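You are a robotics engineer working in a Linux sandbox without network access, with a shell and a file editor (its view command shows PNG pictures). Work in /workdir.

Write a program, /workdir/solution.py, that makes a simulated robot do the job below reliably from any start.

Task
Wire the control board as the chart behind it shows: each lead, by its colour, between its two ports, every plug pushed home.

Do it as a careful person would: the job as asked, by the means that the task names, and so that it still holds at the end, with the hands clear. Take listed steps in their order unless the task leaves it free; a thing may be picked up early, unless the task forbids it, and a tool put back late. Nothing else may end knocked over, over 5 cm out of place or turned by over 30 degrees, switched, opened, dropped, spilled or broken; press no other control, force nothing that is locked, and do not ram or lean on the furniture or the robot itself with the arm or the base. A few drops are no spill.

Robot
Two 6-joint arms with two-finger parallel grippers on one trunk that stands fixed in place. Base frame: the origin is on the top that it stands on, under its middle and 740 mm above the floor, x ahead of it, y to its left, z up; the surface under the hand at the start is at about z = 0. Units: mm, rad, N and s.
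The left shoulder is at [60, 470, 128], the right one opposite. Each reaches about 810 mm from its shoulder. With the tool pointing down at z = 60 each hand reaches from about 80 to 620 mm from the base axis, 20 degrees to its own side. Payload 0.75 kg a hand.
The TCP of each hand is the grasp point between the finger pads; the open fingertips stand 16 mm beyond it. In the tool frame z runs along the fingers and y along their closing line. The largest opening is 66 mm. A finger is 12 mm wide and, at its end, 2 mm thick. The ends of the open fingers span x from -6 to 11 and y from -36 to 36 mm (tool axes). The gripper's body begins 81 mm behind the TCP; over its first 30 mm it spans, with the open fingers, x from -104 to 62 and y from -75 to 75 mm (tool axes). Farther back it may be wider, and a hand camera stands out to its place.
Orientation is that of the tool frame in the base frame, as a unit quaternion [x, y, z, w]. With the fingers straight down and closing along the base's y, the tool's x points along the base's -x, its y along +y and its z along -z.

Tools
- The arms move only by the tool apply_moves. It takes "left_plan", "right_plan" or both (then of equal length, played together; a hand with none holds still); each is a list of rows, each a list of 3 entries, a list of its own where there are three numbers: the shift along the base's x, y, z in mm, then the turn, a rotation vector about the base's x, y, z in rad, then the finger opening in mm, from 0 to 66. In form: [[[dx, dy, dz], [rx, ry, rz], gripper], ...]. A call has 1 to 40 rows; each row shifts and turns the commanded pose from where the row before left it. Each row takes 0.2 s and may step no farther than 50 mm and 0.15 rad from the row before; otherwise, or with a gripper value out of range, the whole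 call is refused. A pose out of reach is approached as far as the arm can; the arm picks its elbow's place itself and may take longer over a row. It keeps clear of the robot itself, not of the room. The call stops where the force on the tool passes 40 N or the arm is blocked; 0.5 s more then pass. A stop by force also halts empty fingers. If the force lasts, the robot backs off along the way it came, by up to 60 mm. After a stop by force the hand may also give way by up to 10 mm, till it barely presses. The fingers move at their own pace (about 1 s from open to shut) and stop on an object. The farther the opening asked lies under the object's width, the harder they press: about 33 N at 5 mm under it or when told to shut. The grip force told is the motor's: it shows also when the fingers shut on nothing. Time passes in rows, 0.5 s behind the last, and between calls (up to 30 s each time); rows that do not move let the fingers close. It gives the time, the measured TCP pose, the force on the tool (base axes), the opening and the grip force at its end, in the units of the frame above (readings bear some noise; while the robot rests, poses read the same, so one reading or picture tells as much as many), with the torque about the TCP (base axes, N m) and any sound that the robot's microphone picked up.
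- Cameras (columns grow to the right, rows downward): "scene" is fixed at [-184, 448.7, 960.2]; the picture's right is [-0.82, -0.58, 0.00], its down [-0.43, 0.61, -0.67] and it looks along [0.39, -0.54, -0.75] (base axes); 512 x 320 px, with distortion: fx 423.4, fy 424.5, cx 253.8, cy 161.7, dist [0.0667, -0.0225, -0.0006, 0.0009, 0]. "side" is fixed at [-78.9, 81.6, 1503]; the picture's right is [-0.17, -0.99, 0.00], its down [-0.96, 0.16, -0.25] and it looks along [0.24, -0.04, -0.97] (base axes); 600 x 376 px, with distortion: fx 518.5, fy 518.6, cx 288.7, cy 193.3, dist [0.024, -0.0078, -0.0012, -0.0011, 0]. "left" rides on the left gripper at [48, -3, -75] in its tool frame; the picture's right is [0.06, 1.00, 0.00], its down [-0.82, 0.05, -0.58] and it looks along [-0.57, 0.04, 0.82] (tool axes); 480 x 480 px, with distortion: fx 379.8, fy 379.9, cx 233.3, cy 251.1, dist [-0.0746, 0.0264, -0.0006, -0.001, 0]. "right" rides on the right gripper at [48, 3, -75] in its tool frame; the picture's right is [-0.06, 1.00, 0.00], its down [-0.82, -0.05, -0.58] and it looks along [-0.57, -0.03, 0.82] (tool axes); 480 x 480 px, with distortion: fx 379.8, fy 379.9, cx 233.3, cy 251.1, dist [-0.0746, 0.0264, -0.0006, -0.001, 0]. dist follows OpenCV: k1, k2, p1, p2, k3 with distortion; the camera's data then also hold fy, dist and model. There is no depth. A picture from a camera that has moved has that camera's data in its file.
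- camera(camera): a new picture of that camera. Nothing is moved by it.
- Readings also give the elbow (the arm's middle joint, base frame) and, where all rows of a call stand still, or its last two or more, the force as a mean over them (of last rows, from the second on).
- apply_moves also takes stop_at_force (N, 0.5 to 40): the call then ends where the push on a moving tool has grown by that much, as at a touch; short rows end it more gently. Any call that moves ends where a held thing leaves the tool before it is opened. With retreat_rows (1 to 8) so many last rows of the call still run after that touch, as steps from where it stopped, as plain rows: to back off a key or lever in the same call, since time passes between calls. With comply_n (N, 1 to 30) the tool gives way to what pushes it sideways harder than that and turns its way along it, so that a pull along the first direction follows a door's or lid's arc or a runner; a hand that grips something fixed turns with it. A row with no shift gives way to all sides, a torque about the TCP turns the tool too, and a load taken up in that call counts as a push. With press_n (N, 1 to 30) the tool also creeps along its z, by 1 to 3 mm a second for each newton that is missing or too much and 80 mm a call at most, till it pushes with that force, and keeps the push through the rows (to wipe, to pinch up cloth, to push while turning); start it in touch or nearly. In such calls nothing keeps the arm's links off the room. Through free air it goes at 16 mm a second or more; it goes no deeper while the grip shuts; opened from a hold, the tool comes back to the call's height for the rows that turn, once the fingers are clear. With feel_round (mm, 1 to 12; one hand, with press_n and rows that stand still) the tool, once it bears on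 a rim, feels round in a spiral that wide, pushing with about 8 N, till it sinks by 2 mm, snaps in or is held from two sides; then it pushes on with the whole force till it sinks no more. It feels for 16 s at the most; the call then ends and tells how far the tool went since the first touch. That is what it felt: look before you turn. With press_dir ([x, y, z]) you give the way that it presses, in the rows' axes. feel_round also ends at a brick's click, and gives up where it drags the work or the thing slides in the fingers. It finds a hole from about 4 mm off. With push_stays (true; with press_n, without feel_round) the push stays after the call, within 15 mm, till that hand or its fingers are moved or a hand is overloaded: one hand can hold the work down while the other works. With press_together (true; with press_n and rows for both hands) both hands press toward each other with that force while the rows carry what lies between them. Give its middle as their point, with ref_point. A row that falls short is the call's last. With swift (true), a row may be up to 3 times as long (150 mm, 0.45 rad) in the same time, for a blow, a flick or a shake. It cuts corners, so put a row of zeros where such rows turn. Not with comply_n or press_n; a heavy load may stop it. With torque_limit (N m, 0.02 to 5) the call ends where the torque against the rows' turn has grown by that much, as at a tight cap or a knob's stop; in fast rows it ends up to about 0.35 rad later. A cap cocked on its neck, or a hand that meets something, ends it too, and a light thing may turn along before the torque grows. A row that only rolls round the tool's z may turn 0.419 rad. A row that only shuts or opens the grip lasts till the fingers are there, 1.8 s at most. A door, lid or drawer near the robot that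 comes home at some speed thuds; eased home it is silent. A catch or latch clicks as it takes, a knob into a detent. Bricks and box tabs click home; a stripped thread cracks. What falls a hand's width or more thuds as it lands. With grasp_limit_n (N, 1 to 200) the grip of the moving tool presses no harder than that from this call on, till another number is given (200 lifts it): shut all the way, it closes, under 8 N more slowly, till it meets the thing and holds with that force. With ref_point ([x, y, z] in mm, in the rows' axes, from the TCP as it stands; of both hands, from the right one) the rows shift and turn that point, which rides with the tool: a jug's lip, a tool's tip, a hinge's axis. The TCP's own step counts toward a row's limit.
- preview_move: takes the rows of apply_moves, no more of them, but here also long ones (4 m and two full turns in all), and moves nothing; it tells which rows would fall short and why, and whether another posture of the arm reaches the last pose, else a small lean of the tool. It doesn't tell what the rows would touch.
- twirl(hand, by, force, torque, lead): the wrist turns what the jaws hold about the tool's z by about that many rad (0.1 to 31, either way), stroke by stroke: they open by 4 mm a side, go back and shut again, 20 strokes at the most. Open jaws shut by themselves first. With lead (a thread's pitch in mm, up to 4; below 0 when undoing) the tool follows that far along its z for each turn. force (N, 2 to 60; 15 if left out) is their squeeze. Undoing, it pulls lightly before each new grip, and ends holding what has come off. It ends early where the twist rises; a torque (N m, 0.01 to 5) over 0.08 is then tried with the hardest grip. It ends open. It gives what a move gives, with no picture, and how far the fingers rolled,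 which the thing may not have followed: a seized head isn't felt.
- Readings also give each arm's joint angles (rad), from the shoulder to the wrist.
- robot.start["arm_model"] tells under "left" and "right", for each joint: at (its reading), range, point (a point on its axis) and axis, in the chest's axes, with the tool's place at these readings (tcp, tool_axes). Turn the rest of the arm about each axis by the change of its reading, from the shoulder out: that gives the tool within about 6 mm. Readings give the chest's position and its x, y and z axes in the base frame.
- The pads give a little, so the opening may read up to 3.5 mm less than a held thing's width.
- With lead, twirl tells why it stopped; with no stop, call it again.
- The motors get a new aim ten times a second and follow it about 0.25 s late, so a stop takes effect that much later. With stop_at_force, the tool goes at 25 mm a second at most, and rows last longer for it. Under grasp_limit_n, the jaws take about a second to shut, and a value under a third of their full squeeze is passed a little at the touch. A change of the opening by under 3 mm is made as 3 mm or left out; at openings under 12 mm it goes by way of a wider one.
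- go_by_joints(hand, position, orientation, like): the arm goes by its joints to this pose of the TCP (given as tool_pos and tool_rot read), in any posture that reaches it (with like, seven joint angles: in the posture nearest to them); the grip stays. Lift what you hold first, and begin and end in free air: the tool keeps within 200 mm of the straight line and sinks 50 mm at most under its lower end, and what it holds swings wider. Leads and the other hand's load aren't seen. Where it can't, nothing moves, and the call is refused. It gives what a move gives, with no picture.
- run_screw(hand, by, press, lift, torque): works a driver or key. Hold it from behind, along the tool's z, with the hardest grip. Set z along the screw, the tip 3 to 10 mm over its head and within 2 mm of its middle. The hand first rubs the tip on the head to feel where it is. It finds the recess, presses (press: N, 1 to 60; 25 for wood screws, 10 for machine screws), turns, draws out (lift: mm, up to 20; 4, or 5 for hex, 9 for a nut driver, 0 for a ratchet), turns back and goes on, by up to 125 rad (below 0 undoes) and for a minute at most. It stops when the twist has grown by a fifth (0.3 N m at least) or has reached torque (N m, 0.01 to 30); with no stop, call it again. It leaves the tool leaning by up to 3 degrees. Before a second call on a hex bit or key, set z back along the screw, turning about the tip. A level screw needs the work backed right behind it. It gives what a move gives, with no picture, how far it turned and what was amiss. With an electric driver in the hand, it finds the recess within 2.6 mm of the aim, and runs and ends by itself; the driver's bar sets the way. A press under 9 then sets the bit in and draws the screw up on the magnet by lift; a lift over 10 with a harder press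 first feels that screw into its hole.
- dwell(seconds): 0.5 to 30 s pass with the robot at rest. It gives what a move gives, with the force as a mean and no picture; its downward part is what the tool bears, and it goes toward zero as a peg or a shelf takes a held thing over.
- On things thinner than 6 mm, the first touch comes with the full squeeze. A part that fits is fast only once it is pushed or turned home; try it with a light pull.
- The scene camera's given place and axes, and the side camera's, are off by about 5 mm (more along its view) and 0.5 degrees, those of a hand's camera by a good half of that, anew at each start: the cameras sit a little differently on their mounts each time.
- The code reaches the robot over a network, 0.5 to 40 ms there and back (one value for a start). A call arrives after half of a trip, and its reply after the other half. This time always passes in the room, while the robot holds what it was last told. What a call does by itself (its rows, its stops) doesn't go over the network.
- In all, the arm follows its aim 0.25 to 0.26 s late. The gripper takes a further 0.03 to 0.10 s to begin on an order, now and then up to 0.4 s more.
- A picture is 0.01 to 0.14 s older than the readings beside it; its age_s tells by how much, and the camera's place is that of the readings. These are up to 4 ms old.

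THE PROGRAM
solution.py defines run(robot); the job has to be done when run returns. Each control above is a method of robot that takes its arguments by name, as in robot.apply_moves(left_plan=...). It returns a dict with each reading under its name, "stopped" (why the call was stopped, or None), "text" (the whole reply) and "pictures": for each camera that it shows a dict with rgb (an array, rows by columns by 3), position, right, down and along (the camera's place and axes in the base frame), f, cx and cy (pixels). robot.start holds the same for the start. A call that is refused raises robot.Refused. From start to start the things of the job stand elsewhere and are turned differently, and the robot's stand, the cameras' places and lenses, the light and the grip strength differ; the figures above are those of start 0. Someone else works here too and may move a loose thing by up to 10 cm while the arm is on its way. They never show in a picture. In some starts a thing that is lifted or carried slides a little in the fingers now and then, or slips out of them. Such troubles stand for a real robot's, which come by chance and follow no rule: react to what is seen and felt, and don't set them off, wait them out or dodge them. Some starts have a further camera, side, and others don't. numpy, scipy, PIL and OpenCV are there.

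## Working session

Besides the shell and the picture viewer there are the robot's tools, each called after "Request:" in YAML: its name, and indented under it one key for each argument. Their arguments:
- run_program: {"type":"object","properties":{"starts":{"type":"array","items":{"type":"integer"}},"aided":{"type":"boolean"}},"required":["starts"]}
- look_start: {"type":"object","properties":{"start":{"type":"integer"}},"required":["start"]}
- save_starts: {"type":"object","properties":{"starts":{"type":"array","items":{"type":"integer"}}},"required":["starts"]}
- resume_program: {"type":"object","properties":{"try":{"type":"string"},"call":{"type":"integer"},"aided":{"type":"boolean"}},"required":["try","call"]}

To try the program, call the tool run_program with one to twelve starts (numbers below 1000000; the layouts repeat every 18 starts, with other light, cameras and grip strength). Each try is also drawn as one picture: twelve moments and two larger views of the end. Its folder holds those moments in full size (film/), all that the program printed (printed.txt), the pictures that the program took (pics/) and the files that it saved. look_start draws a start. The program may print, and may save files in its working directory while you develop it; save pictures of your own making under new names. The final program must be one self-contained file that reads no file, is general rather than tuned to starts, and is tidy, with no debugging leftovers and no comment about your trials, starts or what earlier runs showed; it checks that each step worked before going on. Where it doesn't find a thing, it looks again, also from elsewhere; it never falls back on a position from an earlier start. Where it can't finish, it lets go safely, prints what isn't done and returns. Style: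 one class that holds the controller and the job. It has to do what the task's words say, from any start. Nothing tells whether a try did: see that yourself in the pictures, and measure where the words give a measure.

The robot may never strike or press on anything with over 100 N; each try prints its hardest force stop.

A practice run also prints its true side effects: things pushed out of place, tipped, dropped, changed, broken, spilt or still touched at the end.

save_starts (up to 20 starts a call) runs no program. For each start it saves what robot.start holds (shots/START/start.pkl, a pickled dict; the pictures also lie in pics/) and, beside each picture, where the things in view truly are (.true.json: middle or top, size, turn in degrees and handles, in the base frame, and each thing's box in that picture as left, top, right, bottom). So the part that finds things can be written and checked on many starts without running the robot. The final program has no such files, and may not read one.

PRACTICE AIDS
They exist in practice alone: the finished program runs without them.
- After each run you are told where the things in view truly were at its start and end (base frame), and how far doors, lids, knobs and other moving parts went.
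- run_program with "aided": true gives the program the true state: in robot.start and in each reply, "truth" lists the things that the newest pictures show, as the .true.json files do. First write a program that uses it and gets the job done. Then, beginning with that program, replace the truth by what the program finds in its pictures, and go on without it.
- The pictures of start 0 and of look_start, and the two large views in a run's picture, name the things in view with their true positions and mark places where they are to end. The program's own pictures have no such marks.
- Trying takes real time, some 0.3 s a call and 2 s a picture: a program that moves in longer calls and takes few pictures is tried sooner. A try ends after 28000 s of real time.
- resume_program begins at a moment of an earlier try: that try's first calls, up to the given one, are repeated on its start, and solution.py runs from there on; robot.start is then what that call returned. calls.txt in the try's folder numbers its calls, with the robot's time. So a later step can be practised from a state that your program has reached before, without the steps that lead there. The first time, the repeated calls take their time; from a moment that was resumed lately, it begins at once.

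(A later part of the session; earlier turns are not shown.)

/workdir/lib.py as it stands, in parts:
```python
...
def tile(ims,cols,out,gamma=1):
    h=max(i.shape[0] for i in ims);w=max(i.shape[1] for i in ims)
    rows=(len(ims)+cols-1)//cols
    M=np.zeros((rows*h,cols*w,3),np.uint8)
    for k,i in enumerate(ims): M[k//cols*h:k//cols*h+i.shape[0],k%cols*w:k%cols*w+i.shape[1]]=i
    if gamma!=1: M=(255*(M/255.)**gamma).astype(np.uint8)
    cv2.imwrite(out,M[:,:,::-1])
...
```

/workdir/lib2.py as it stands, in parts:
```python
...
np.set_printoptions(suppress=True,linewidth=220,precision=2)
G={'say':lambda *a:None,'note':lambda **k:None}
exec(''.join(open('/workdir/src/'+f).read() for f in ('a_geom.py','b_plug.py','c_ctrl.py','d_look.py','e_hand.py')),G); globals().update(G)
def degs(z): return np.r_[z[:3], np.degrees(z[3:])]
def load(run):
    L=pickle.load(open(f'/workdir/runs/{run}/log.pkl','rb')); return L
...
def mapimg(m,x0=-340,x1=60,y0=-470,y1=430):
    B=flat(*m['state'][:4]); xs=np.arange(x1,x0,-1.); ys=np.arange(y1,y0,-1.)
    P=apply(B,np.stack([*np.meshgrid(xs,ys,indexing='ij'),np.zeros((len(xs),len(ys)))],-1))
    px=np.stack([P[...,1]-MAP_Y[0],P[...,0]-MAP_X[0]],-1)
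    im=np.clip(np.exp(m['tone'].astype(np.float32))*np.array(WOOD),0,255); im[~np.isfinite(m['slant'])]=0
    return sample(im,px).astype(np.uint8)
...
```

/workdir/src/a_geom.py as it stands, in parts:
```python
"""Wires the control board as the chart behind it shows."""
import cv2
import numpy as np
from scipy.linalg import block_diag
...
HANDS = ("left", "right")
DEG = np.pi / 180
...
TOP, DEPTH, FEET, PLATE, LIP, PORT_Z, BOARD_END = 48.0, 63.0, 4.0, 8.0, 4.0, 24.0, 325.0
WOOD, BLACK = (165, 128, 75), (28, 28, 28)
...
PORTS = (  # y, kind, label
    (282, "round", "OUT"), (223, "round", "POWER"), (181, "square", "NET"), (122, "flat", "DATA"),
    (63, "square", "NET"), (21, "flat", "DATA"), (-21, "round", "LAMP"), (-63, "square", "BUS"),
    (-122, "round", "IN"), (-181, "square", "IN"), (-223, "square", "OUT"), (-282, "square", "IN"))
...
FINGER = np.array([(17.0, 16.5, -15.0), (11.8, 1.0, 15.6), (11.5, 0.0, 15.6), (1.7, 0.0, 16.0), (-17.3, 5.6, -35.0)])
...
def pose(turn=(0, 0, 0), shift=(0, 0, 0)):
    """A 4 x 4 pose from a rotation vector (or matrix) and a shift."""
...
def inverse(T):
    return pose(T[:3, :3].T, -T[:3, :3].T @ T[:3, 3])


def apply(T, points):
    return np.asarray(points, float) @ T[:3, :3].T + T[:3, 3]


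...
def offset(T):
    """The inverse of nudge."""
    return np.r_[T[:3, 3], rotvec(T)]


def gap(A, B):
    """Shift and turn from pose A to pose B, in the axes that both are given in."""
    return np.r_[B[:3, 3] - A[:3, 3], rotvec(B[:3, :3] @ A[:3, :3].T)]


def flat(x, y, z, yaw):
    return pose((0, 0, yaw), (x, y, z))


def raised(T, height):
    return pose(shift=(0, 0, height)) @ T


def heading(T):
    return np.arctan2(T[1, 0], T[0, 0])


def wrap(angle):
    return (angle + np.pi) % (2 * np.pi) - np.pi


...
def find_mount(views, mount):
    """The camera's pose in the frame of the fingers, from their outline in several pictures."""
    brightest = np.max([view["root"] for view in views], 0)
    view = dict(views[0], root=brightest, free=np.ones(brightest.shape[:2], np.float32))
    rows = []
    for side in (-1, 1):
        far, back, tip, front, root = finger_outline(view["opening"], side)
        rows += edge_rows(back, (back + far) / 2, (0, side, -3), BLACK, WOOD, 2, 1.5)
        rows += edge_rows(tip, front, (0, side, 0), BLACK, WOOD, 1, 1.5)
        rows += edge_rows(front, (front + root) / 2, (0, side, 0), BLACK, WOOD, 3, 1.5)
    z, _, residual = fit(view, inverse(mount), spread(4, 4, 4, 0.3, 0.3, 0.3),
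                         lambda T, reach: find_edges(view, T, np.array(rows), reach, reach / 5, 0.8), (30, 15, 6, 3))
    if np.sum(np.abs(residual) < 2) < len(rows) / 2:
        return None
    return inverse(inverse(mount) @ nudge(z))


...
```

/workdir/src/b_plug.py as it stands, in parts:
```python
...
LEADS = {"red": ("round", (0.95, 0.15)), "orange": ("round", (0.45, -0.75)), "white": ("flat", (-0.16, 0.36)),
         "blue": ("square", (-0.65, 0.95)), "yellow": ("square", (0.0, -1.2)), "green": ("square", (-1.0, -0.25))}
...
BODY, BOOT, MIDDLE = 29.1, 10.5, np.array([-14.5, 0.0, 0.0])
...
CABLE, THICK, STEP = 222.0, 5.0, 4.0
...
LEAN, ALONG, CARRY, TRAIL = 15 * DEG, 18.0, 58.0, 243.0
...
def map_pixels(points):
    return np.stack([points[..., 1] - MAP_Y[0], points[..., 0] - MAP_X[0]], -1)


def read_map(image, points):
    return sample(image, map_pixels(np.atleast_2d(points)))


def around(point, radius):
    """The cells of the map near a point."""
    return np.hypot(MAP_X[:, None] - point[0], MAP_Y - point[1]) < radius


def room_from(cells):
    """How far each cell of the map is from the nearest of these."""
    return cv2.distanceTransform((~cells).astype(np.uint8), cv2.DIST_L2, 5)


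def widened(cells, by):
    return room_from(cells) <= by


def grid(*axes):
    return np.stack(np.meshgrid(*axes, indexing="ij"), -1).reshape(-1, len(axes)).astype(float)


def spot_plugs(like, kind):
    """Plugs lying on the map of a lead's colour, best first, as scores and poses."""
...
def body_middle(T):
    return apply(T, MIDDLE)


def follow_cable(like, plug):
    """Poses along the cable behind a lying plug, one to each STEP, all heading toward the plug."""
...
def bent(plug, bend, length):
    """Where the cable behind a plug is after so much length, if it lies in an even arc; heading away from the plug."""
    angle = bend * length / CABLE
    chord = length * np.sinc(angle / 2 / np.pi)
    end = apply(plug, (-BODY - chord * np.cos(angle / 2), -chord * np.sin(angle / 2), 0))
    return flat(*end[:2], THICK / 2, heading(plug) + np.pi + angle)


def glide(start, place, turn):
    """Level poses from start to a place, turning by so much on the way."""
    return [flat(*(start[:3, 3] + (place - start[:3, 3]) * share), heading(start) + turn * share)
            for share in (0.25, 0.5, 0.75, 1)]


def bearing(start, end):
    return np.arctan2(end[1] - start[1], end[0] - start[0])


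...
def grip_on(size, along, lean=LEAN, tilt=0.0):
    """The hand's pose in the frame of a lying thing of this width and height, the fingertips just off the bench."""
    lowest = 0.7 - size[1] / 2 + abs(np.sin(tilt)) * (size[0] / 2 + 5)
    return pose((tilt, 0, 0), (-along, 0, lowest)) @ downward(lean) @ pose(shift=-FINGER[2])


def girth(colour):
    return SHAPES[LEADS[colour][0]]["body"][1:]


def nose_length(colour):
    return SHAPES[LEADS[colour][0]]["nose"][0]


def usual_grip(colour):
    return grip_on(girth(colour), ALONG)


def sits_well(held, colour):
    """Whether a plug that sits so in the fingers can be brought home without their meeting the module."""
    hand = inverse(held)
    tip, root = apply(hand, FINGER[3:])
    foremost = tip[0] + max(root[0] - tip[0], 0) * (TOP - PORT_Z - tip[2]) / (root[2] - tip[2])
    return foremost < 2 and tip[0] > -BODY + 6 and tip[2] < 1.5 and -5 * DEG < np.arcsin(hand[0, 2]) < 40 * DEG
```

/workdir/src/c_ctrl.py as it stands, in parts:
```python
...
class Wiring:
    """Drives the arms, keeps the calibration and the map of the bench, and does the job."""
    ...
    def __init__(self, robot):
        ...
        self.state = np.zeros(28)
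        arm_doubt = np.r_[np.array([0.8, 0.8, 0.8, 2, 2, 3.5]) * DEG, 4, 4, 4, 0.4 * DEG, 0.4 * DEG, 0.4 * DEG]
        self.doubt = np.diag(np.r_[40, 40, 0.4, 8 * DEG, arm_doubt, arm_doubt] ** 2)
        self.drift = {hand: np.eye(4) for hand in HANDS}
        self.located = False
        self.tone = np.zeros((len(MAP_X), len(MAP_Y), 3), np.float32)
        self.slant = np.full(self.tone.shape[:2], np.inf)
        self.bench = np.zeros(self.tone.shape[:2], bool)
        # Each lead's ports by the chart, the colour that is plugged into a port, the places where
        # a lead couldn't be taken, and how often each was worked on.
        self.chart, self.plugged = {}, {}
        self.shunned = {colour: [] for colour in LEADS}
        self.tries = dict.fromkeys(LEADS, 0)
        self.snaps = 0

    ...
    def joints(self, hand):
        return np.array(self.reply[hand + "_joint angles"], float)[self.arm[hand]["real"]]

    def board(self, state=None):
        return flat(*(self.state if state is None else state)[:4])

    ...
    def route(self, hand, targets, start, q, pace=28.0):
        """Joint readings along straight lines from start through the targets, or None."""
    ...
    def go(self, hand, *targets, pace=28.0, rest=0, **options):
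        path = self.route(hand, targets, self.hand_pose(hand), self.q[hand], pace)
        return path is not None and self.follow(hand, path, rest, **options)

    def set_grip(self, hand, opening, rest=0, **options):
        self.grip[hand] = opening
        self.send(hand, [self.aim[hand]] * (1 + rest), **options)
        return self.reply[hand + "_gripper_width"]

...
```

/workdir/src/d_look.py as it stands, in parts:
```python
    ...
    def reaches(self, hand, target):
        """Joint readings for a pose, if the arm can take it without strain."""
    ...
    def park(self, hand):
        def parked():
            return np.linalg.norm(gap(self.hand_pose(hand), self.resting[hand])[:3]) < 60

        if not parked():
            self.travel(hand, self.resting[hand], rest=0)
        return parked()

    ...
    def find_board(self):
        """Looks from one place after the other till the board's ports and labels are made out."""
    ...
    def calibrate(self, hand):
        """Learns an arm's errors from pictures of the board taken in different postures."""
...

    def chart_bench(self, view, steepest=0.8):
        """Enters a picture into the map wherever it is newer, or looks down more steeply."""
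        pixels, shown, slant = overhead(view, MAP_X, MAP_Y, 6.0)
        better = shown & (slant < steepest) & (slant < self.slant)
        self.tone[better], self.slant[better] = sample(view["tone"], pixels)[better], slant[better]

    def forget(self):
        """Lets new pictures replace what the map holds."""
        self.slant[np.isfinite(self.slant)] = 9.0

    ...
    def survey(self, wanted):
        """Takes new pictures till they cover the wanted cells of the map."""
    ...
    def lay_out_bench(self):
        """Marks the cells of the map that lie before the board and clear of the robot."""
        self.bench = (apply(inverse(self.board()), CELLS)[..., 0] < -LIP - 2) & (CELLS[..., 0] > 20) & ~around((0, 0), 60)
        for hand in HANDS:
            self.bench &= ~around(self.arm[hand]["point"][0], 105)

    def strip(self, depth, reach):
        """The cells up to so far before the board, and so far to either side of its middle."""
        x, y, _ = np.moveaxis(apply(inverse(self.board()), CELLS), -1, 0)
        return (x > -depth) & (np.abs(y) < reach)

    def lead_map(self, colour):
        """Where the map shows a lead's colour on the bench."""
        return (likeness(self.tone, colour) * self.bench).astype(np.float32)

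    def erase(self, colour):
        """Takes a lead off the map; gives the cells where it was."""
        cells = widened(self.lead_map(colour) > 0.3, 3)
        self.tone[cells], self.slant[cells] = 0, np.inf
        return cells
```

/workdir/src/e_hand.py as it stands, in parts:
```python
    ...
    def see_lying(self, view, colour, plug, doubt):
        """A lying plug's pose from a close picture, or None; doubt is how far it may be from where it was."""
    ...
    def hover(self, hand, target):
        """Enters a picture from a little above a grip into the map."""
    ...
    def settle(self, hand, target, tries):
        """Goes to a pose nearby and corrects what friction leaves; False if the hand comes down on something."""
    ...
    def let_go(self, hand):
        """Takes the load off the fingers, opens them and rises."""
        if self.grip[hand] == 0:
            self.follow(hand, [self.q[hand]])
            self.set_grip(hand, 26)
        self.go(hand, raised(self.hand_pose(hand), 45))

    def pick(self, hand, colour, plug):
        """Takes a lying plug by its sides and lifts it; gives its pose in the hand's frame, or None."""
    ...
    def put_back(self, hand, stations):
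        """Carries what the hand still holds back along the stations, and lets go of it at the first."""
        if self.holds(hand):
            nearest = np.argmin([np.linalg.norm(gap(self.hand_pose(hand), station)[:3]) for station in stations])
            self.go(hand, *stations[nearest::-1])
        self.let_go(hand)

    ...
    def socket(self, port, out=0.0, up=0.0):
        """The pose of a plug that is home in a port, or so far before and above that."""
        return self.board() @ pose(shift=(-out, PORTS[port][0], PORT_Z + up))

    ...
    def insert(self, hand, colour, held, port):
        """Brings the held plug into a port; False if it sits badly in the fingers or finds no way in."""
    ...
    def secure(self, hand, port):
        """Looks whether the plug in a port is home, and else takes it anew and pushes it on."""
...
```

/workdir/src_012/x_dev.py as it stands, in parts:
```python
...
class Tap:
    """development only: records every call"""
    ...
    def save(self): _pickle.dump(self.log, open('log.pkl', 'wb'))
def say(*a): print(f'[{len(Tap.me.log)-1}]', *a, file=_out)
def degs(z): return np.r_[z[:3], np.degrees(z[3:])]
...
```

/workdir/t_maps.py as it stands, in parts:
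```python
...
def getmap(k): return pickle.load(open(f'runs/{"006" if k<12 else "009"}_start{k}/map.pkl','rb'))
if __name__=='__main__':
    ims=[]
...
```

```bash
cd /workdir && python - <<'E'
p='src/b_plug.py'; s=open(p).read()
s=s.replace('''    tip, root = apply(hand, FINGER[3:])
''','''    heel, tip, root = apply(hand, FINGER[2:])
''').replace("tip[0] > -BODY + 6 and tip[2] < 1.5 and","tip[0] > 9 - BODY and heel[2] + tip[2] < -1 and")
s+='''

def fingers_fit(room, middle, width):
    """Whether there is room for a finger on either side of a thing of this width, and nothing lies across it."""
    return read_map(room, apply(middle, grid((-5, 0, 5), (-width / 2 - 4, 0, width / 2 + 4), [0]))).min() > 5


def trail(points, tail, loops):
    """Where a lead's far plug is dragged to as the other is carried through the points, and whether the
    cable still runs under a wired loop then; None if it would be hooked round one."""
    under = True
    for point in np.concatenate([np.linspace(a, b, 8) for a, b in zip(points, points[1:])]):
        tail = point + (tail - point) * min(1, TRAIL / np.linalg.norm((tail - point)[:2]))
        covered = read_map(loops, np.linspace(point, tail, 25)) > 0.5
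        under = under and covered.any()
        if under and covered[0]:
            return None
    return tail, under
'''
open(p,'w').write(s)
p='src/c_ctrl.py'; s=open(p).read()
s=s.replace('''        # Each lead's ports by the chart, the colour that is plugged into a port, the places where
        # a lead couldn't be taken, and how often each was worked on.
        self.chart, self.plugged = {}, {}
''','''        # Each lead's ports by the chart, and the colour that is plugged into a port.
        self.chart, self.plugged = {}, {}
        # For each lead: its cells of the map, its loose plugs, where to look for it next, the places
        # where it couldn't be taken, and how often it was worked on.
        self.likes, self.loose, self.whereabouts = {}, {}, {}
''')
open(p,'w').write(s)
E
cat > src/f_plan.py <<'E'

    # ------------------------------------------------------------------------ planning

    def free_ports(self, colour):
        return [port for port in self.chart[colour] if port not in self.plugged]

    def take_stock(self):
        """Reads the leads and their loose plugs off the map."""
        for colour, ports in self.chart.items():
            self.likes[colour] = self.lead_map(colour)
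            homes = [self.socket(port)[:3, 3] for port in ports if port in self.plugged]
            spots = spot_plugs(self.likes[colour], LEADS[colour][0]) if len(homes) < 2 else []
            self.loose[colour] = [plug for _, plug in spots
                                  if all(np.linalg.norm(body_middle(plug) - home) > 50 for home in homes)][:2 - len(homes)]

    def loops(self):
        """The cells of the map that the wired leads hang over or enclose."""
        cells = np.zeros(self.bench.shape, np.float32)
        for colour, ports in self.chart.items():
            if not self.free_ports(colour):
                left, right = (PORTS[port][0] for port in ports)
                radius, depth = max((left - right) / 2 + 10, 48), 168 - 0.37 * (left - right)
                ends = map_pixels(apply(self.board(), [(x, (left + right) / 2, 0) for x in (0, radius - depth)]))
                cv2.line(cells, *np.int32(ends).tolist(), 1.0, int(2 * radius))
        return cells

    def other_leads(self, colour):
        """The cells of the map that are taken by all but this lead."""
        cells = np.max([like for each, like in self.likes.items() if each != colour], 0) > 0.45
        cells &= ~widened(self.likes[colour] > 0.6, 1)
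        for each, plugs in self.loose.items():
            for plug in plugs:
                nose = apply(plug, (nose_length(each) / 2, 0, 0))
                cells = cells & ~around(nose, 10) if each == colour else cells | around(nose, 6)
        return cells

    def room(self, colour):
        """How far each cell of the map is from all that is in the way of this lead."""
        cells = self.other_leads(colour) | (self.loops() > 0.5) | ~(self.bench & self.strip(450, 520))
        for point in self.shunned[colour]:
            cells |= around(point, 6)
        return room_from(cells)

    def urgency(self, colour):
        """Lowest for the lead to go on with: one half wired, else one that lies on top and near the board."""
        if not self.loose[colour]:
            return 1000 * (len(self.free_ports(colour)) - 1) + 100 * self.tries[colour]
        cable = np.array([T[:3, 3] for plug in self.loose[colour] for T in [plug] + follow_cable(self.likes[colour], plug)])
        hidden = read_map(self.likes[colour], cable) < 0.4
        covered = np.sum(hidden & (read_map(self.other_leads(colour).astype(np.float32), cable) > 0.5))
        distance = -np.mean(apply(inverse(self.board()), cable)[:, 0])
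        return (distance + 100 * min(covered, 3) if len(self.free_ports(colour)) == 2 else -300) + 100 * self.tries[colour]

    def clear_of_board(self, target, width):
        """Whether fingers that open round a thing of this width stay off the modules."""
        flare = apply(inverse(self.board()) @ target, grid((-16, 20), np.array([-1, 1]) * (width / 2 + 29.5), [-32]))
        return bool(np.all((flare[:, 0] < -1) | (np.abs(flare[:, 1]) > BOARD_END)))

    def can_turn(self, hand, start, end, turn):
        """Whether the arm reaches two poses, and its wrist can turn from one to the other by about so much."""
        first = self.reaches(hand, start)
        last = None if first is None else self.reaches(hand, end)
        if last is None:
            return False
        return abs((last[5] - last[0] - first[5] + first[0]) * (1 if hand == "left" else -1) - turn) < np.pi

    def turn_home(self, plug, other, port, taken=None):
        """The turn that points a plug at its port without winding up the cable; taken is the other plug's port."""
        way = wrap(bearing(other[:3, 3], plug[:3, 3]) - self.state[3])
        if taken is not None:
            way = wrap(way - np.pi) + (np.pi if port < taken else -np.pi)
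        return -way - wrap(heading(plug) - self.state[3] - way)

    def carriers(self, colour, plug, port, turn):
        """The hands that can take a lying plug and bring it to a port."""
        grip = usual_grip(colour)
        if not self.clear_of_board(plug @ grip, girth(colour)[0]):
            return []
        return [hand for hand in HANDS if self.can_turn(hand, plug @ grip, self.socket(port) @ grip, turn)]

    def awkwardness(self, colour, plug, port, taken, room):
        """What speaks against leaving a lead's second plug in a place."""
        turn = self.turn_home(plug, self.socket(taken), port, taken)
        tight = 35 - read_map(room, apply(plug, [(0, 0, 0), MIDDLE, (-BODY, 0, 0)])).min()
        return 2 * max(tight, 0) + 12 * abs(turn) + 70 * (not self.carriers(colour, plug, port, turn))

    def other_end(self, colour, plug):
        """The pose of a lead's other plug, and its port if it is plugged in."""
        for port in self.chart[colour]:
            if port in self.plugged:
                return self.socket(port), port
        others = [other for other in self.loose[colour] if other is not plug]
        return others[0] if others else bent(plug, 0, TRAIL), None

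    def wirings(self, colour, room):
        """Ways to bring a loose plug to a port: cost, hand, plug, port, its stations, and where the other plug will lie."""
        loops, grip, free = self.loops(), usual_grip(colour), self.free_ports(colour)
        for plug, port in itertools.product(self.loose[colour], free):
            other, taken = self.other_end(colour, plug)
            turn = self.turn_home(plug, other, port, taken)
            hands = self.carriers(colour, plug, port, turn)
            if not hands or not fingers_fit(room, plug @ pose(shift=(5 - ALONG, 0, 0)), girth(colour)[0]):
                continue
            start = flat(*plug[:2, 3], CARRY, heading(plug))
            end = self.socket(port, nose_length(colour) + 35, CARRY - PORT_Z)[:3, 3]
            aside = apply(inverse(self.board()), plug[:3, 3])[1]
            tugs = [apply(self.board(), (x, np.clip(aside + y, -340, 340), CARRY))
                    for x in (-200, -290) for y in (-150, -75, 0, 75, 150)] if taken is None else []
            for stops in [[]] + [[tug] for tug in tugs if read_map(self.bench.astype(np.float32), tug)[0]]:
                stations = [start] + [T for stop in stops for T in glide(start, stop, 0)]
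                stations += glide(stations[-1], end, turn)
                points = np.array([start[:3, 3], *stops, end])
                cost, tail = 0.04 * np.linalg.norm(np.diff(points, axis=0), axis=1).sum(), other
                if taken is None:
                    dragged = trail([*points, self.socket(port, 40)[:3, 3]], body_middle(other), loops)
                    if dragged is None:
                        continue
                    root = self.socket(port, 50)[:3, 3]
                    way = bearing(root, dragged[0])
                    length = max(np.linalg.norm((dragged[0] - root)[:2]), 175)
                    tail = flat(*root[:2], plug[2, 3], way) @ pose(shift=(length, 0, 0) - MIDDLE)
                    cost += 60 * dragged[1] + self.awkwardness(colour, tail, sum(free) - port, port, room)
                for hand in hands:
                    stretch = np.linalg.norm(self.arm[hand]["point"][0][:2] - points[[0, -1], :2], axis=1) @ (0.02, 0.05)
                    yield cost + stretch, hand, plug, port, stations, tail

    def shifts(self, colour, room):
        """Ways to lay a loose plug in a better place, by its body or its cable: cost, hand, the place to hold,
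        the size of that, the grip, the stations of that place, and where the plug will lie."""
        for plug in self.loose[colour]:
            other, taken = self.other_end(colour, plug)
            holds = [(BODY / 2, plug @ pose(shift=MIDDLE), girth(colour))]
            holds += [(BODY + STEP * (k + 1), T, (THICK, THICK))
                      for k, T in enumerate(follow_cable(self.likes[colour], plug)) if 4 <= k < 40 and k % 2]
            holds = [(back, T, size) for back, T, size in holds
                     if fingers_fit(room, T, size[0]) and read_map(self.likes[colour], T[:3, 3])[0] > 0.4][:8]
            for bend in np.arange(-100, 101, 20) * DEG:
                goal = bent(other, bend, CABLE + BODY - 10)
                goal = flat(*goal[:2, 3], plug[2, 3], heading(goal))
                if np.linalg.norm(gap(plug, goal) * [1, 1, 1, 70, 70, 70]) < 45 or not self.may_lie(goal):
                    continue
                cost = 0.05 * np.linalg.norm(goal[:3, 3] - plug[:3, 3])
                if taken is None:
                    cost += 2 * max(35 - read_map(room, body_middle(goal))[0], 0)
                    cost += 70 * (not any(self.carriers(colour, goal, port, self.turn_home(goal, other, port))
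                                          for port in self.free_ports(colour)))
                else:
                    cost += self.awkwardness(colour, goal, self.free_ports(colour)[0], taken, room)
                for (back, hold, size), hand, flip, tilt in itertools.product(holds, HANDS, (0, np.pi), (0, 20, -20)):
                    place = bent(other, bend, CABLE + BODY - 10 - back)
                    start = raised(hold, 42)
                    stations = [start] + glide(start, np.r_[place[:2, 3], start[2, 3]], wrap(heading(place) - heading(hold)))
                    grip = flat(0, 0, 0, flip) @ grip_on(size, 5, LEAN, tilt * DEG)
                    yield cost + 0.4 * back + abs(tilt) + flip, hand, hold, size, grip, stations, goal

    def may_lie(self, plug):
        """Whether a place is on the open bench before the board."""
        x, y, _ = apply(inverse(self.board()), plug[:3, 3])
        return x < -50 and abs(y) < BOARD_END + 40 and plug[0, 3] > 70 and read_map(self.bench.astype(np.float32), plug[:3, 3])[0] > 0

    def feasible(self, hand, poses):
        """Whether the arm can go through all these poses."""
        q = self.reaches(hand, poses[0])
        return q is not None and self.route(hand, poses[1:], poses[0], q, 60) is not None
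E
cat > src/g_job.py <<'E'

    # ------------------------------------------------------------------------ the job

    def wire(self, colour, hand, plug, port, stations, tail):
        """Takes a plug, carries it to its port and pushes it home."""
        grip, width = usual_grip(colour), girth(colour)[0]
        view = self.hover(hand, plug @ grip)
        self.take_stock()
        near = [T for T in self.loose[colour] if np.linalg.norm(body_middle(T) - body_middle(plug)) < 25]
        if view is not None and not near:
            say('  not there')  #D
            return
        if view is not None and np.cos(heading(near[0]) - heading(plug)) > 0.8:
            plug = near[0]
        seen = None if view is None else self.see_lying(view, colour, plug, 5)
        if seen is None or not fingers_fit(self.room(colour), seen @ pose(shift=(5 - ALONG, 0, 0)), width - 2):
            say('  not takeable', seen is None)  #D
            self.shunned[colour].append(body_middle(plug))
            return
        held = self.pick(hand, colour, seen)
        if held is None or not sits_well(held, colour):
            self.shunned[colour].append(body_middle(seen))
            self.put_back(hand, [raised(seen @ grip, 2)])
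            return
        self.shunned[colour].clear()
        self.erase(colour)
        stations = [T @ grip for T in [raised(seen, 2)] + stations]
        if self.go(hand, *stations[1:]) and self.insert(hand, colour, held, port):
            self.let_go(hand)
            self.plugged[port] = colour
            if self.secure(hand, port):
                self.whereabouts[colour], self.tries[colour] = around(body_middle(tail), 80), 0
        else:
            self.put_back(hand, stations)

    def shift(self, colour, hand, hold, size, grip, stations, goal):
        """Takes a lead by a plug or by its cable, and lays that end down elsewhere."""
        view = self.hover(hand, hold @ grip)
        across = np.arange(-size[0] / 2 - 8, size[0] / 2 + 8.1, 0.5)
        profile = read_map(self.lead_map(colour), apply(hold, grid((-4, 0, 4), across, [0]))).reshape(3, -1).mean(0)
        self.shunned[colour].append(hold[:3, 3])
        if view is None or profile.sum() < size[0]:
            say('  no cable', profile.sum())  #D
            return
        target = hold @ pose(shift=(0, profile @ across / profile.sum(), 0)) @ grip
        self.grip[hand] = size[0] + 9
        if all(self.settle(hand, raised(target, over), tries) for over, tries in ((18, 1), (7, 1), (0, 3))):
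            opening = self.set_grip(hand, 0)
            say('  pinched', opening)  #D
            if 1.5 < opening < size[0] + 2:
                self.shunned[colour].clear()
                self.erase(colour)
                stations = [T @ grip for T in stations + [raised(stations[-1], -39)]]
                if self.go(hand, *stations, pace=18):
                    self.whereabouts[colour] |= around(goal[:3, 3], 80)
                else:
                    self.put_back(hand, [raised(target, 3)] + stations[:-1])
                    return
        self.let_go(hand)

    def look_for(self, colour):
        """Looks where a lead should be, and ever farther round that, till all its loose plugs are found."""
        near = self.whereabouts.get(colour, self.likes[colour] > 0.5)
        for wanted in (widened(near, 20), widened(near, 130), self.strip(400, 520)):
            self.survey(wanted)
            self.take_stock()
            if len(self.loose[colour]) == len(self.free_ports(colour)):
                break

    def advance(self, colour):
        """One step on with a lead: a plug into its port if that can be done, else into a better place."""
        self.look_for(colour)
        self.tries[colour] += 1
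        self.whereabouts[colour] = widened(self.likes[colour] > 0.5, 40)
        room, grip = self.room(colour), usual_grip(colour)
        say('LEAD', colour, [degs(offset(inverse(self.board()) @ T))[[0, 1, 5]] for T in self.loose[colour]], 't', self.reply['t']); dump(self)  #D
        for cost, hand, plug, port, stations, tail in sorted(self.wirings(colour, room), key=lambda way: way[0]):
            if self.feasible(hand, [T @ grip for T in [plug] + stations + [self.socket(port, 40), self.socket(port)]]):
                say(' WIRE', round(cost), hand, port, apply(inverse(self.board()), [T[:3, 3] for T in [plug] + stations[4:-4] + [tail]])[:, :2].tolist().__repr__()[:0], apply(inverse(self.board()), [T[:3, 3] for T in [plug] + stations[4:-4] + [tail]])[:, :2].ravel())  #D
                return self.wire(colour, hand, plug, port, stations, tail)
        for cost, hand, hold, size, grip, stations, goal in sorted(self.shifts(colour, room), key=lambda way: way[0]):
            turn = wrap(heading(stations[-1]) - heading(hold))
            if (self.clear_of_board(hold @ grip, size[0]) and self.can_turn(hand, hold @ grip, stations[-1] @ grip, turn)
                    and self.feasible(hand, [T @ grip for T in [hold] + stations + [raised(stations[-1], -39)]])):
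                say(' SHIFT', round(cost), hand, size, apply(inverse(self.board()), [hold[:3, 3], stations[-1][:3, 3], goal[:3, 3]])[:, :2].ravel())  #D
                return self.shift(colour, hand, hold, size, grip, stations, goal)
        say(' NO WAY')  #D
        self.shunned[colour].clear()
        return None

    def wire_all(self):
        while True:
            open_leads = [colour for colour in self.chart if self.free_ports(colour) and self.tries[colour] < 8]
            if not open_leads:
                return
            self.take_stock()
            say('ORDER', {c: round(self.urgency(c)) for c in open_leads})  #D
            self.advance(min(open_leads, key=self.urgency))

    def check_all(self):
        """Looks at each plug once more and pushes home what has come loose; True if all are home."""
        good = 0
        for port in sorted(self.plugged):
            target = self.socket(port) @ usual_grip(self.plugged[port])
            hands = [hand for hand in HANDS if self.reaches(hand, target) is not None]
            good += bool(hands) and self.secure(self.busy if self.busy in hands else hands[0], port)
        return good == 2 * len(self.chart)

    def prepare(self):
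        """Finds the board, calibrates the arms and reads the chart; gives what went wrong, if anything."""
        for hand in HANDS:
            self.park(hand)
        first = self.find_board()
        if first is None:
            return "the board wasn't found"
        for hand in (first, HANDS[first == "left"]):
            if not self.calibrate(hand) and not self.calibrate(hand):
                return f"the {hand} hand's camera couldn't make out the board"
        self.lay_out_bench()
        self.chart = {"red": (0, 1), "blue": (2, 4), "white": (3, 5), "orange": (6, 8), "yellow": (7, 9), "green": (10, 11)}
        return None

    def run(self):
        trouble = self.prepare()
        if trouble is None:
            self.survey(self.strip(330, 420))
            for _ in range(3):
                self.wire_all()
                if self.check_all():
                    break
            else:
                trouble = "not wired: " + ", ".join(colour for colour in self.chart if self.free_ports(colour))
        for hand in (self.busy, HANDS[self.busy == "left"]):
            self.let_go(hand)
            self.park(hand)
        print("All leads are wired." if trouble is None else "Not done: " + trouble)
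E
python - <<'E'
p='/workdir/src/g_job.py'; s=open(p).read()
s=s.replace("apply(inverse(self.board()), [T[:3, 3] for T in [plug] + stations[4:-4] + [tail]])[:, :2].tolist().__repr__()[:0], ","")
open(p,'w').write(s)
p='/workdir/src/a_geom.py'; s=open(p).read()
s=s.replace('import cv2\n','import itertools\n\nimport cv2\n',1)
open(p,'w').write(s)
p='/workdir/src/x_dev.py'; s=open(p).read()
s+='''def dump(w):
    Tap.me.maps = getattr(Tap.me, 'maps', []) + [dict(i=len(Tap.me.log) - 1, tone=np.int8(np.clip(w.tone * 40, -127, 127)), seen=np.isfinite(w.slant), state=w.state.copy(), plugged=dict(w.plugged), shunned={k: list(v) for k, v in w.shunned.items()})]
def run(robot):
    tap = Tap(robot)
    try:
        w = Wiring(tap); w.run(); say('END t', w.reply['t'], 'snaps', w.snaps, sorted(w.plugged))
        w.forget(); w.survey(w.strip(150, 300)); dump(w)
        for h in HANDS: w.park(h)
    finally:
        tap.save(); import gzip; _pickle.dump(getattr(tap, 'maps', []), gzip.open('maps.pkl.gz', 'wb', 1))
'''
open(p,'w').write(s)
p='/workdir/lib2.py'; s=open(p).read()
s=s.replace("'e_hand.py'))","'e_hand.py','f_plan.py','g_job.py'))").replace("'note':lambda **k:None}","'note':lambda **k:None,'dump':lambda w:None}")
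open(p,'w').write(s)
E
cat > build.sh <<'E'
#!/bin/sh
cd /workdir && cat src/a_geom.py src/b_plug.py src/c_ctrl.py src/d_look.py src/e_hand.py src/f_plan.py src/g_job.py src/x_dev.py > solution.py && python -m py_compile solution.py
E
chmod +x build.sh; ./build.sh
cat > t_plan.py <<'E'
from lib2 import *
import lib2,time,sys
from t_maps import getmap
class Fake:
    """kinematic stand-in"""
    def __init__(s,st): s.start=st; s.r=dict(st); s.n=0; s.rows=0
    def apply_moves(s,**kw):
        for h in HANDS:
            if h+'_plan' in kw:
                q=np.zeros(7); q[s.w.arm[h]['real']]=s.w.aim[h]; s.r[h+'_joint angles']=q.tolist(); s.r[h+'_gripper_width']=kw[h+'_plan'][-1][2]; s.rows+=len(kw[h+'_plan'])+2.5
        s.r['stopped']=None; s.r['text']=''; return dict(s.r)
    def camera(s,camera):
        s.n+=1; p=dict(s.start['pictures'][camera]); p['rgb']=np.zeros_like(p['rgb'])+np.uint8(WOOD); return dict(pictures={camera:p})
def make(k):
    st=pickle.load(open(f'shots/{k}/start.pkl','rb')); f=Fake(st); w=Wiring(f); f.w=w; m=getmap(k)
    w.state[:4]=m['state'][:4]; w.located=True; w.lay_out_bench()
    for h in HANDS: w.stiction=lambda h,q:np.zeros(6); w.park(h)
    w.chart={"red": (0, 1), "blue": (2, 4), "white": (3, 5), "orange": (6, 8), "yellow": (7, 9), "green": (10, 11)}
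    return f,w,m
if __name__=='__main__':
    ims=[]
    for k in map(int,sys.argv[1:]):
        f,w,m=make(k); t=time.time(); pts=[]; o=w.overlook
        def ov(p,*a):
            v=o(p,*a); pts.append((p,v is not None)); return v
        w.overlook=ov; w.survey(w.strip(330,420))
        print(k,'pics',f.n,'t',f.rows*.2,'cpu',round(time.time()-t,1),'unseen',(w.strip(330,420)&w.bench&(w.slant>1)).sum(),'fails',sum(not g for _,g in pts))
        im=mapimg(dict(state=w.state,tone=w.tone-np.minimum(w.slant,1)[...,None],slant=w.slant))
        for j,(p,g) in enumerate(pts):
            b=apply(inverse(w.board()),p); cv2.putText(im,str(j),(int(430-b[1]),int(60-b[0])),0,.7,(0,255,0) if g else (255,0,0),2)
        ims.append(cv2.resize(im,None,fx=.5,fy=.5))
    tile(ims,3,'v/a.png')
E
python t_plan.py 0 1 2 5 7 9
```

```text
0 pics 8 t 36.4 cpu 2.4 unseen 1944 fails 0
1 pics 11 t 96.30000000000001 cpu 5.7 unseen 7343 fails 1
2 pics 9 t 49.0 cpu 2.7 unseen 1908 fails 0
5 pics 7 t 42.5 cpu 2.4 unseen 2917 fails 0
7 pics 8 t 56.2 cpu 3.6 unseen 6377 fails 0
9 pics 11 t 85.5 cpu 5.1 unseen 6852 fails 0
```

View /workdir/v/a.png

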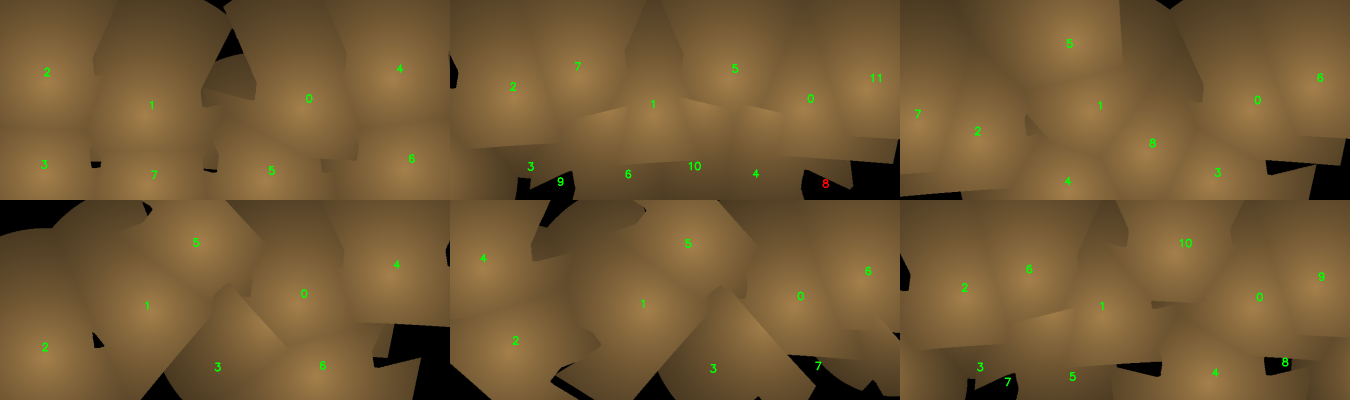

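```bash
cd /workdir && sed -i 's/def chart_bench(self, view, steepest=0.8)/def chart_bench(self, view, steepest=0.95)/' src/d_look.py && cat > t_plan2.py <<'E'
from t_plan import *
def px(w,p):
    b=apply(inverse(w.board()),np.asarray(p)); return (int(430-b[1]),int(60-b[0]))
def draw(w,im,col,verbose=True):
    room=w.room(col); grip=usual_grip(col); t=time.time(); n=0
    for T in w.loose[col]:
        cv2.arrowedLine(im,px(w,apply(T,(-BODY,0,0))),px(w,T[:3,3]),(0,0,0),1,tipLength=.3)
        for C in follow_cable(w.likes[col],T)[::2]: cv2.circle(im,px(w,C[:3,3]),1,(0,0,0),-1)
    for cost,hand,plug,port,st,tail in sorted(w.wirings(col,room),key=lambda x:x[0]):
        n+=1
        if w.feasible(hand,[T@grip for T in [plug]+st+[w.socket(port,40),w.socket(port)]]):
            cv2.polylines(im,[np.int32([px(w,T[:3,3]) for T in st])],False,(255,0,255) if hand=='left' else (0,255,255),1); cv2.circle(im,px(w,body_middle(tail)),8,(255,255,255),1)
            return f'{col}:{hand[0]}{port} c{cost:.0f} n{n}'
    for cost,hand,hold,size,g,st,goal in sorted(w.shifts(col,room),key=lambda x:x[0]):
        n+=1; turn=wrap(heading(st[-1])-heading(hold))
        if w.clear_of_board(hold@g,size[0]) and w.can_turn(hand,hold@g,st[-1]@g,turn) and w.feasible(hand,[T@g for T in [hold]+st+[raised(st[-1],-39)]]):
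            cv2.polylines(im,[np.int32([px(w,T[:3,3]) for T in st])],False,(255,0,0),2); cv2.circle(im,px(w,body_middle(goal)),8,(255,0,0),1)
            return f'{col}:SHIFT {hand[0]} {size[0]} c{cost:.0f} n{n} {time.time()-t:.1f}s'
    return f'{col}:NOWAY({len(w.loose[col])})'
if __name__=='__main__':
    ims=[]
    for k in map(int,sys.argv[1:]):
        f,w,m=make(k); w.tone=m['tone'].astype(np.float32); w.slant=m['slant'].astype(float); t=time.time(); w.take_stock(); im=mapimg(m).copy()
        order=sorted(w.chart,key=w.urgency); print(k,[(c,round(w.urgency(c))) for c in order])
        print('    ',[draw(w,im,c) for c in order],round(time.time()-t,1)); cv2.putText(im,str(k),(5,20),0,.6,(255,255,255),2); ims.append(im)
    tile(ims,2,'v/a.png')
E
python t_plan2.py 0 2 3 4 5 6 7 8 | cut -c1-250
```

```text
0 [('white', 43), ('orange', 75), ('red', 91), ('green', 115), ('yellow', 171), ('blue', 341)]
     ['white:r5 c142 n7', 'orange:r6 c50 n1', 'red:l0 c61 n1', 'green:r11 c49 n1', 'yellow:r9 c54 n1', 'blue:NOWAY(2)'] 9.3
2 [('orange', 62), ('white', 71), ('green', 114), ('red', 117), ('blue', 236), ('yellow', 240)]
     ['orange:r6 c57 n1', 'white:l5 c62 n1', 'green:r11 c51 n1', 'red:l0 c52 n1', 'blue:NOWAY(2)', 'yellow:r9 c64 n1'] 9.1
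3 [('white', 58), ('orange', 60), ('yellow', 98), ('green', 149), ('blue', 259), ('red', 391)]
     ['white:l3 c246 n6', 'orange:r8 c82 n1', 'yellow:r7 c62 n1', 'green:r11 c121 n1', 'blue:NOWAY(2)', 'red:SHIFT r 13.0 c13 n26 1.2s'] 7.7
4 [('red', 67), ('orange', 95), ('green', 158), ('blue', 227), ('yellow', 270), ('white', 278)]
     ['red:l0 c53 n1', 'orange:r6 c59 n1', 'green:r11 c51 n1', 'blue:NOWAY(2)', 'yellow:r9 c72 n1', 'white:l5 c62 n1'] 10.2
5 [('orange', 47), ('white', 77), ('red', 127), ('green', 166), ('blue', 254), ('yellow', 283)]
     ['orange:r8 c184 n3', 'white:r5 c53 n1', 'red:l0 c55 n1', 'green:r11 c70 n1', 'blue:NOWAY(2)', 'yellow:r7 c123 n1'] 6.8
6 [('orange', 52), ('white', 88), ('green', 95), ('red', 129), ('yellow', 163), ('blue', 174)]
     ['orange:r6 c53 n1', 'white:r5 c68 n1', 'green:r10 c55 n1', 'red:l0 c60 n1', 'yellow:r7 c56 n1', 'blue:NOWAY(2)'] 8.2
7 [('orange', 55), ('white', 81), ('green', 127), ('red', 142), ('yellow', 197), ('blue', 318)]
     ['orange:r6 c54 n1', 'white:r5 c58 n1', 'green:r11 c47 n1', 'red:l0 c52 n1', 'yellow:r9 c94 n1', 'blue:NOWAY(2)'] 9.2
8 [('white', 60), ('red', 129), ('orange', 184), ('yellow', 237), ('blue', 247), ('green', 311)]
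     ['white:l5 c61 n1', 'red:l0 c53 n1', 'orange:r6 c78 n1', 'yellow:r9 c78 n1', 'blue:NOWAY(2)', 'green:r10 c61 n1'] 8.9
```

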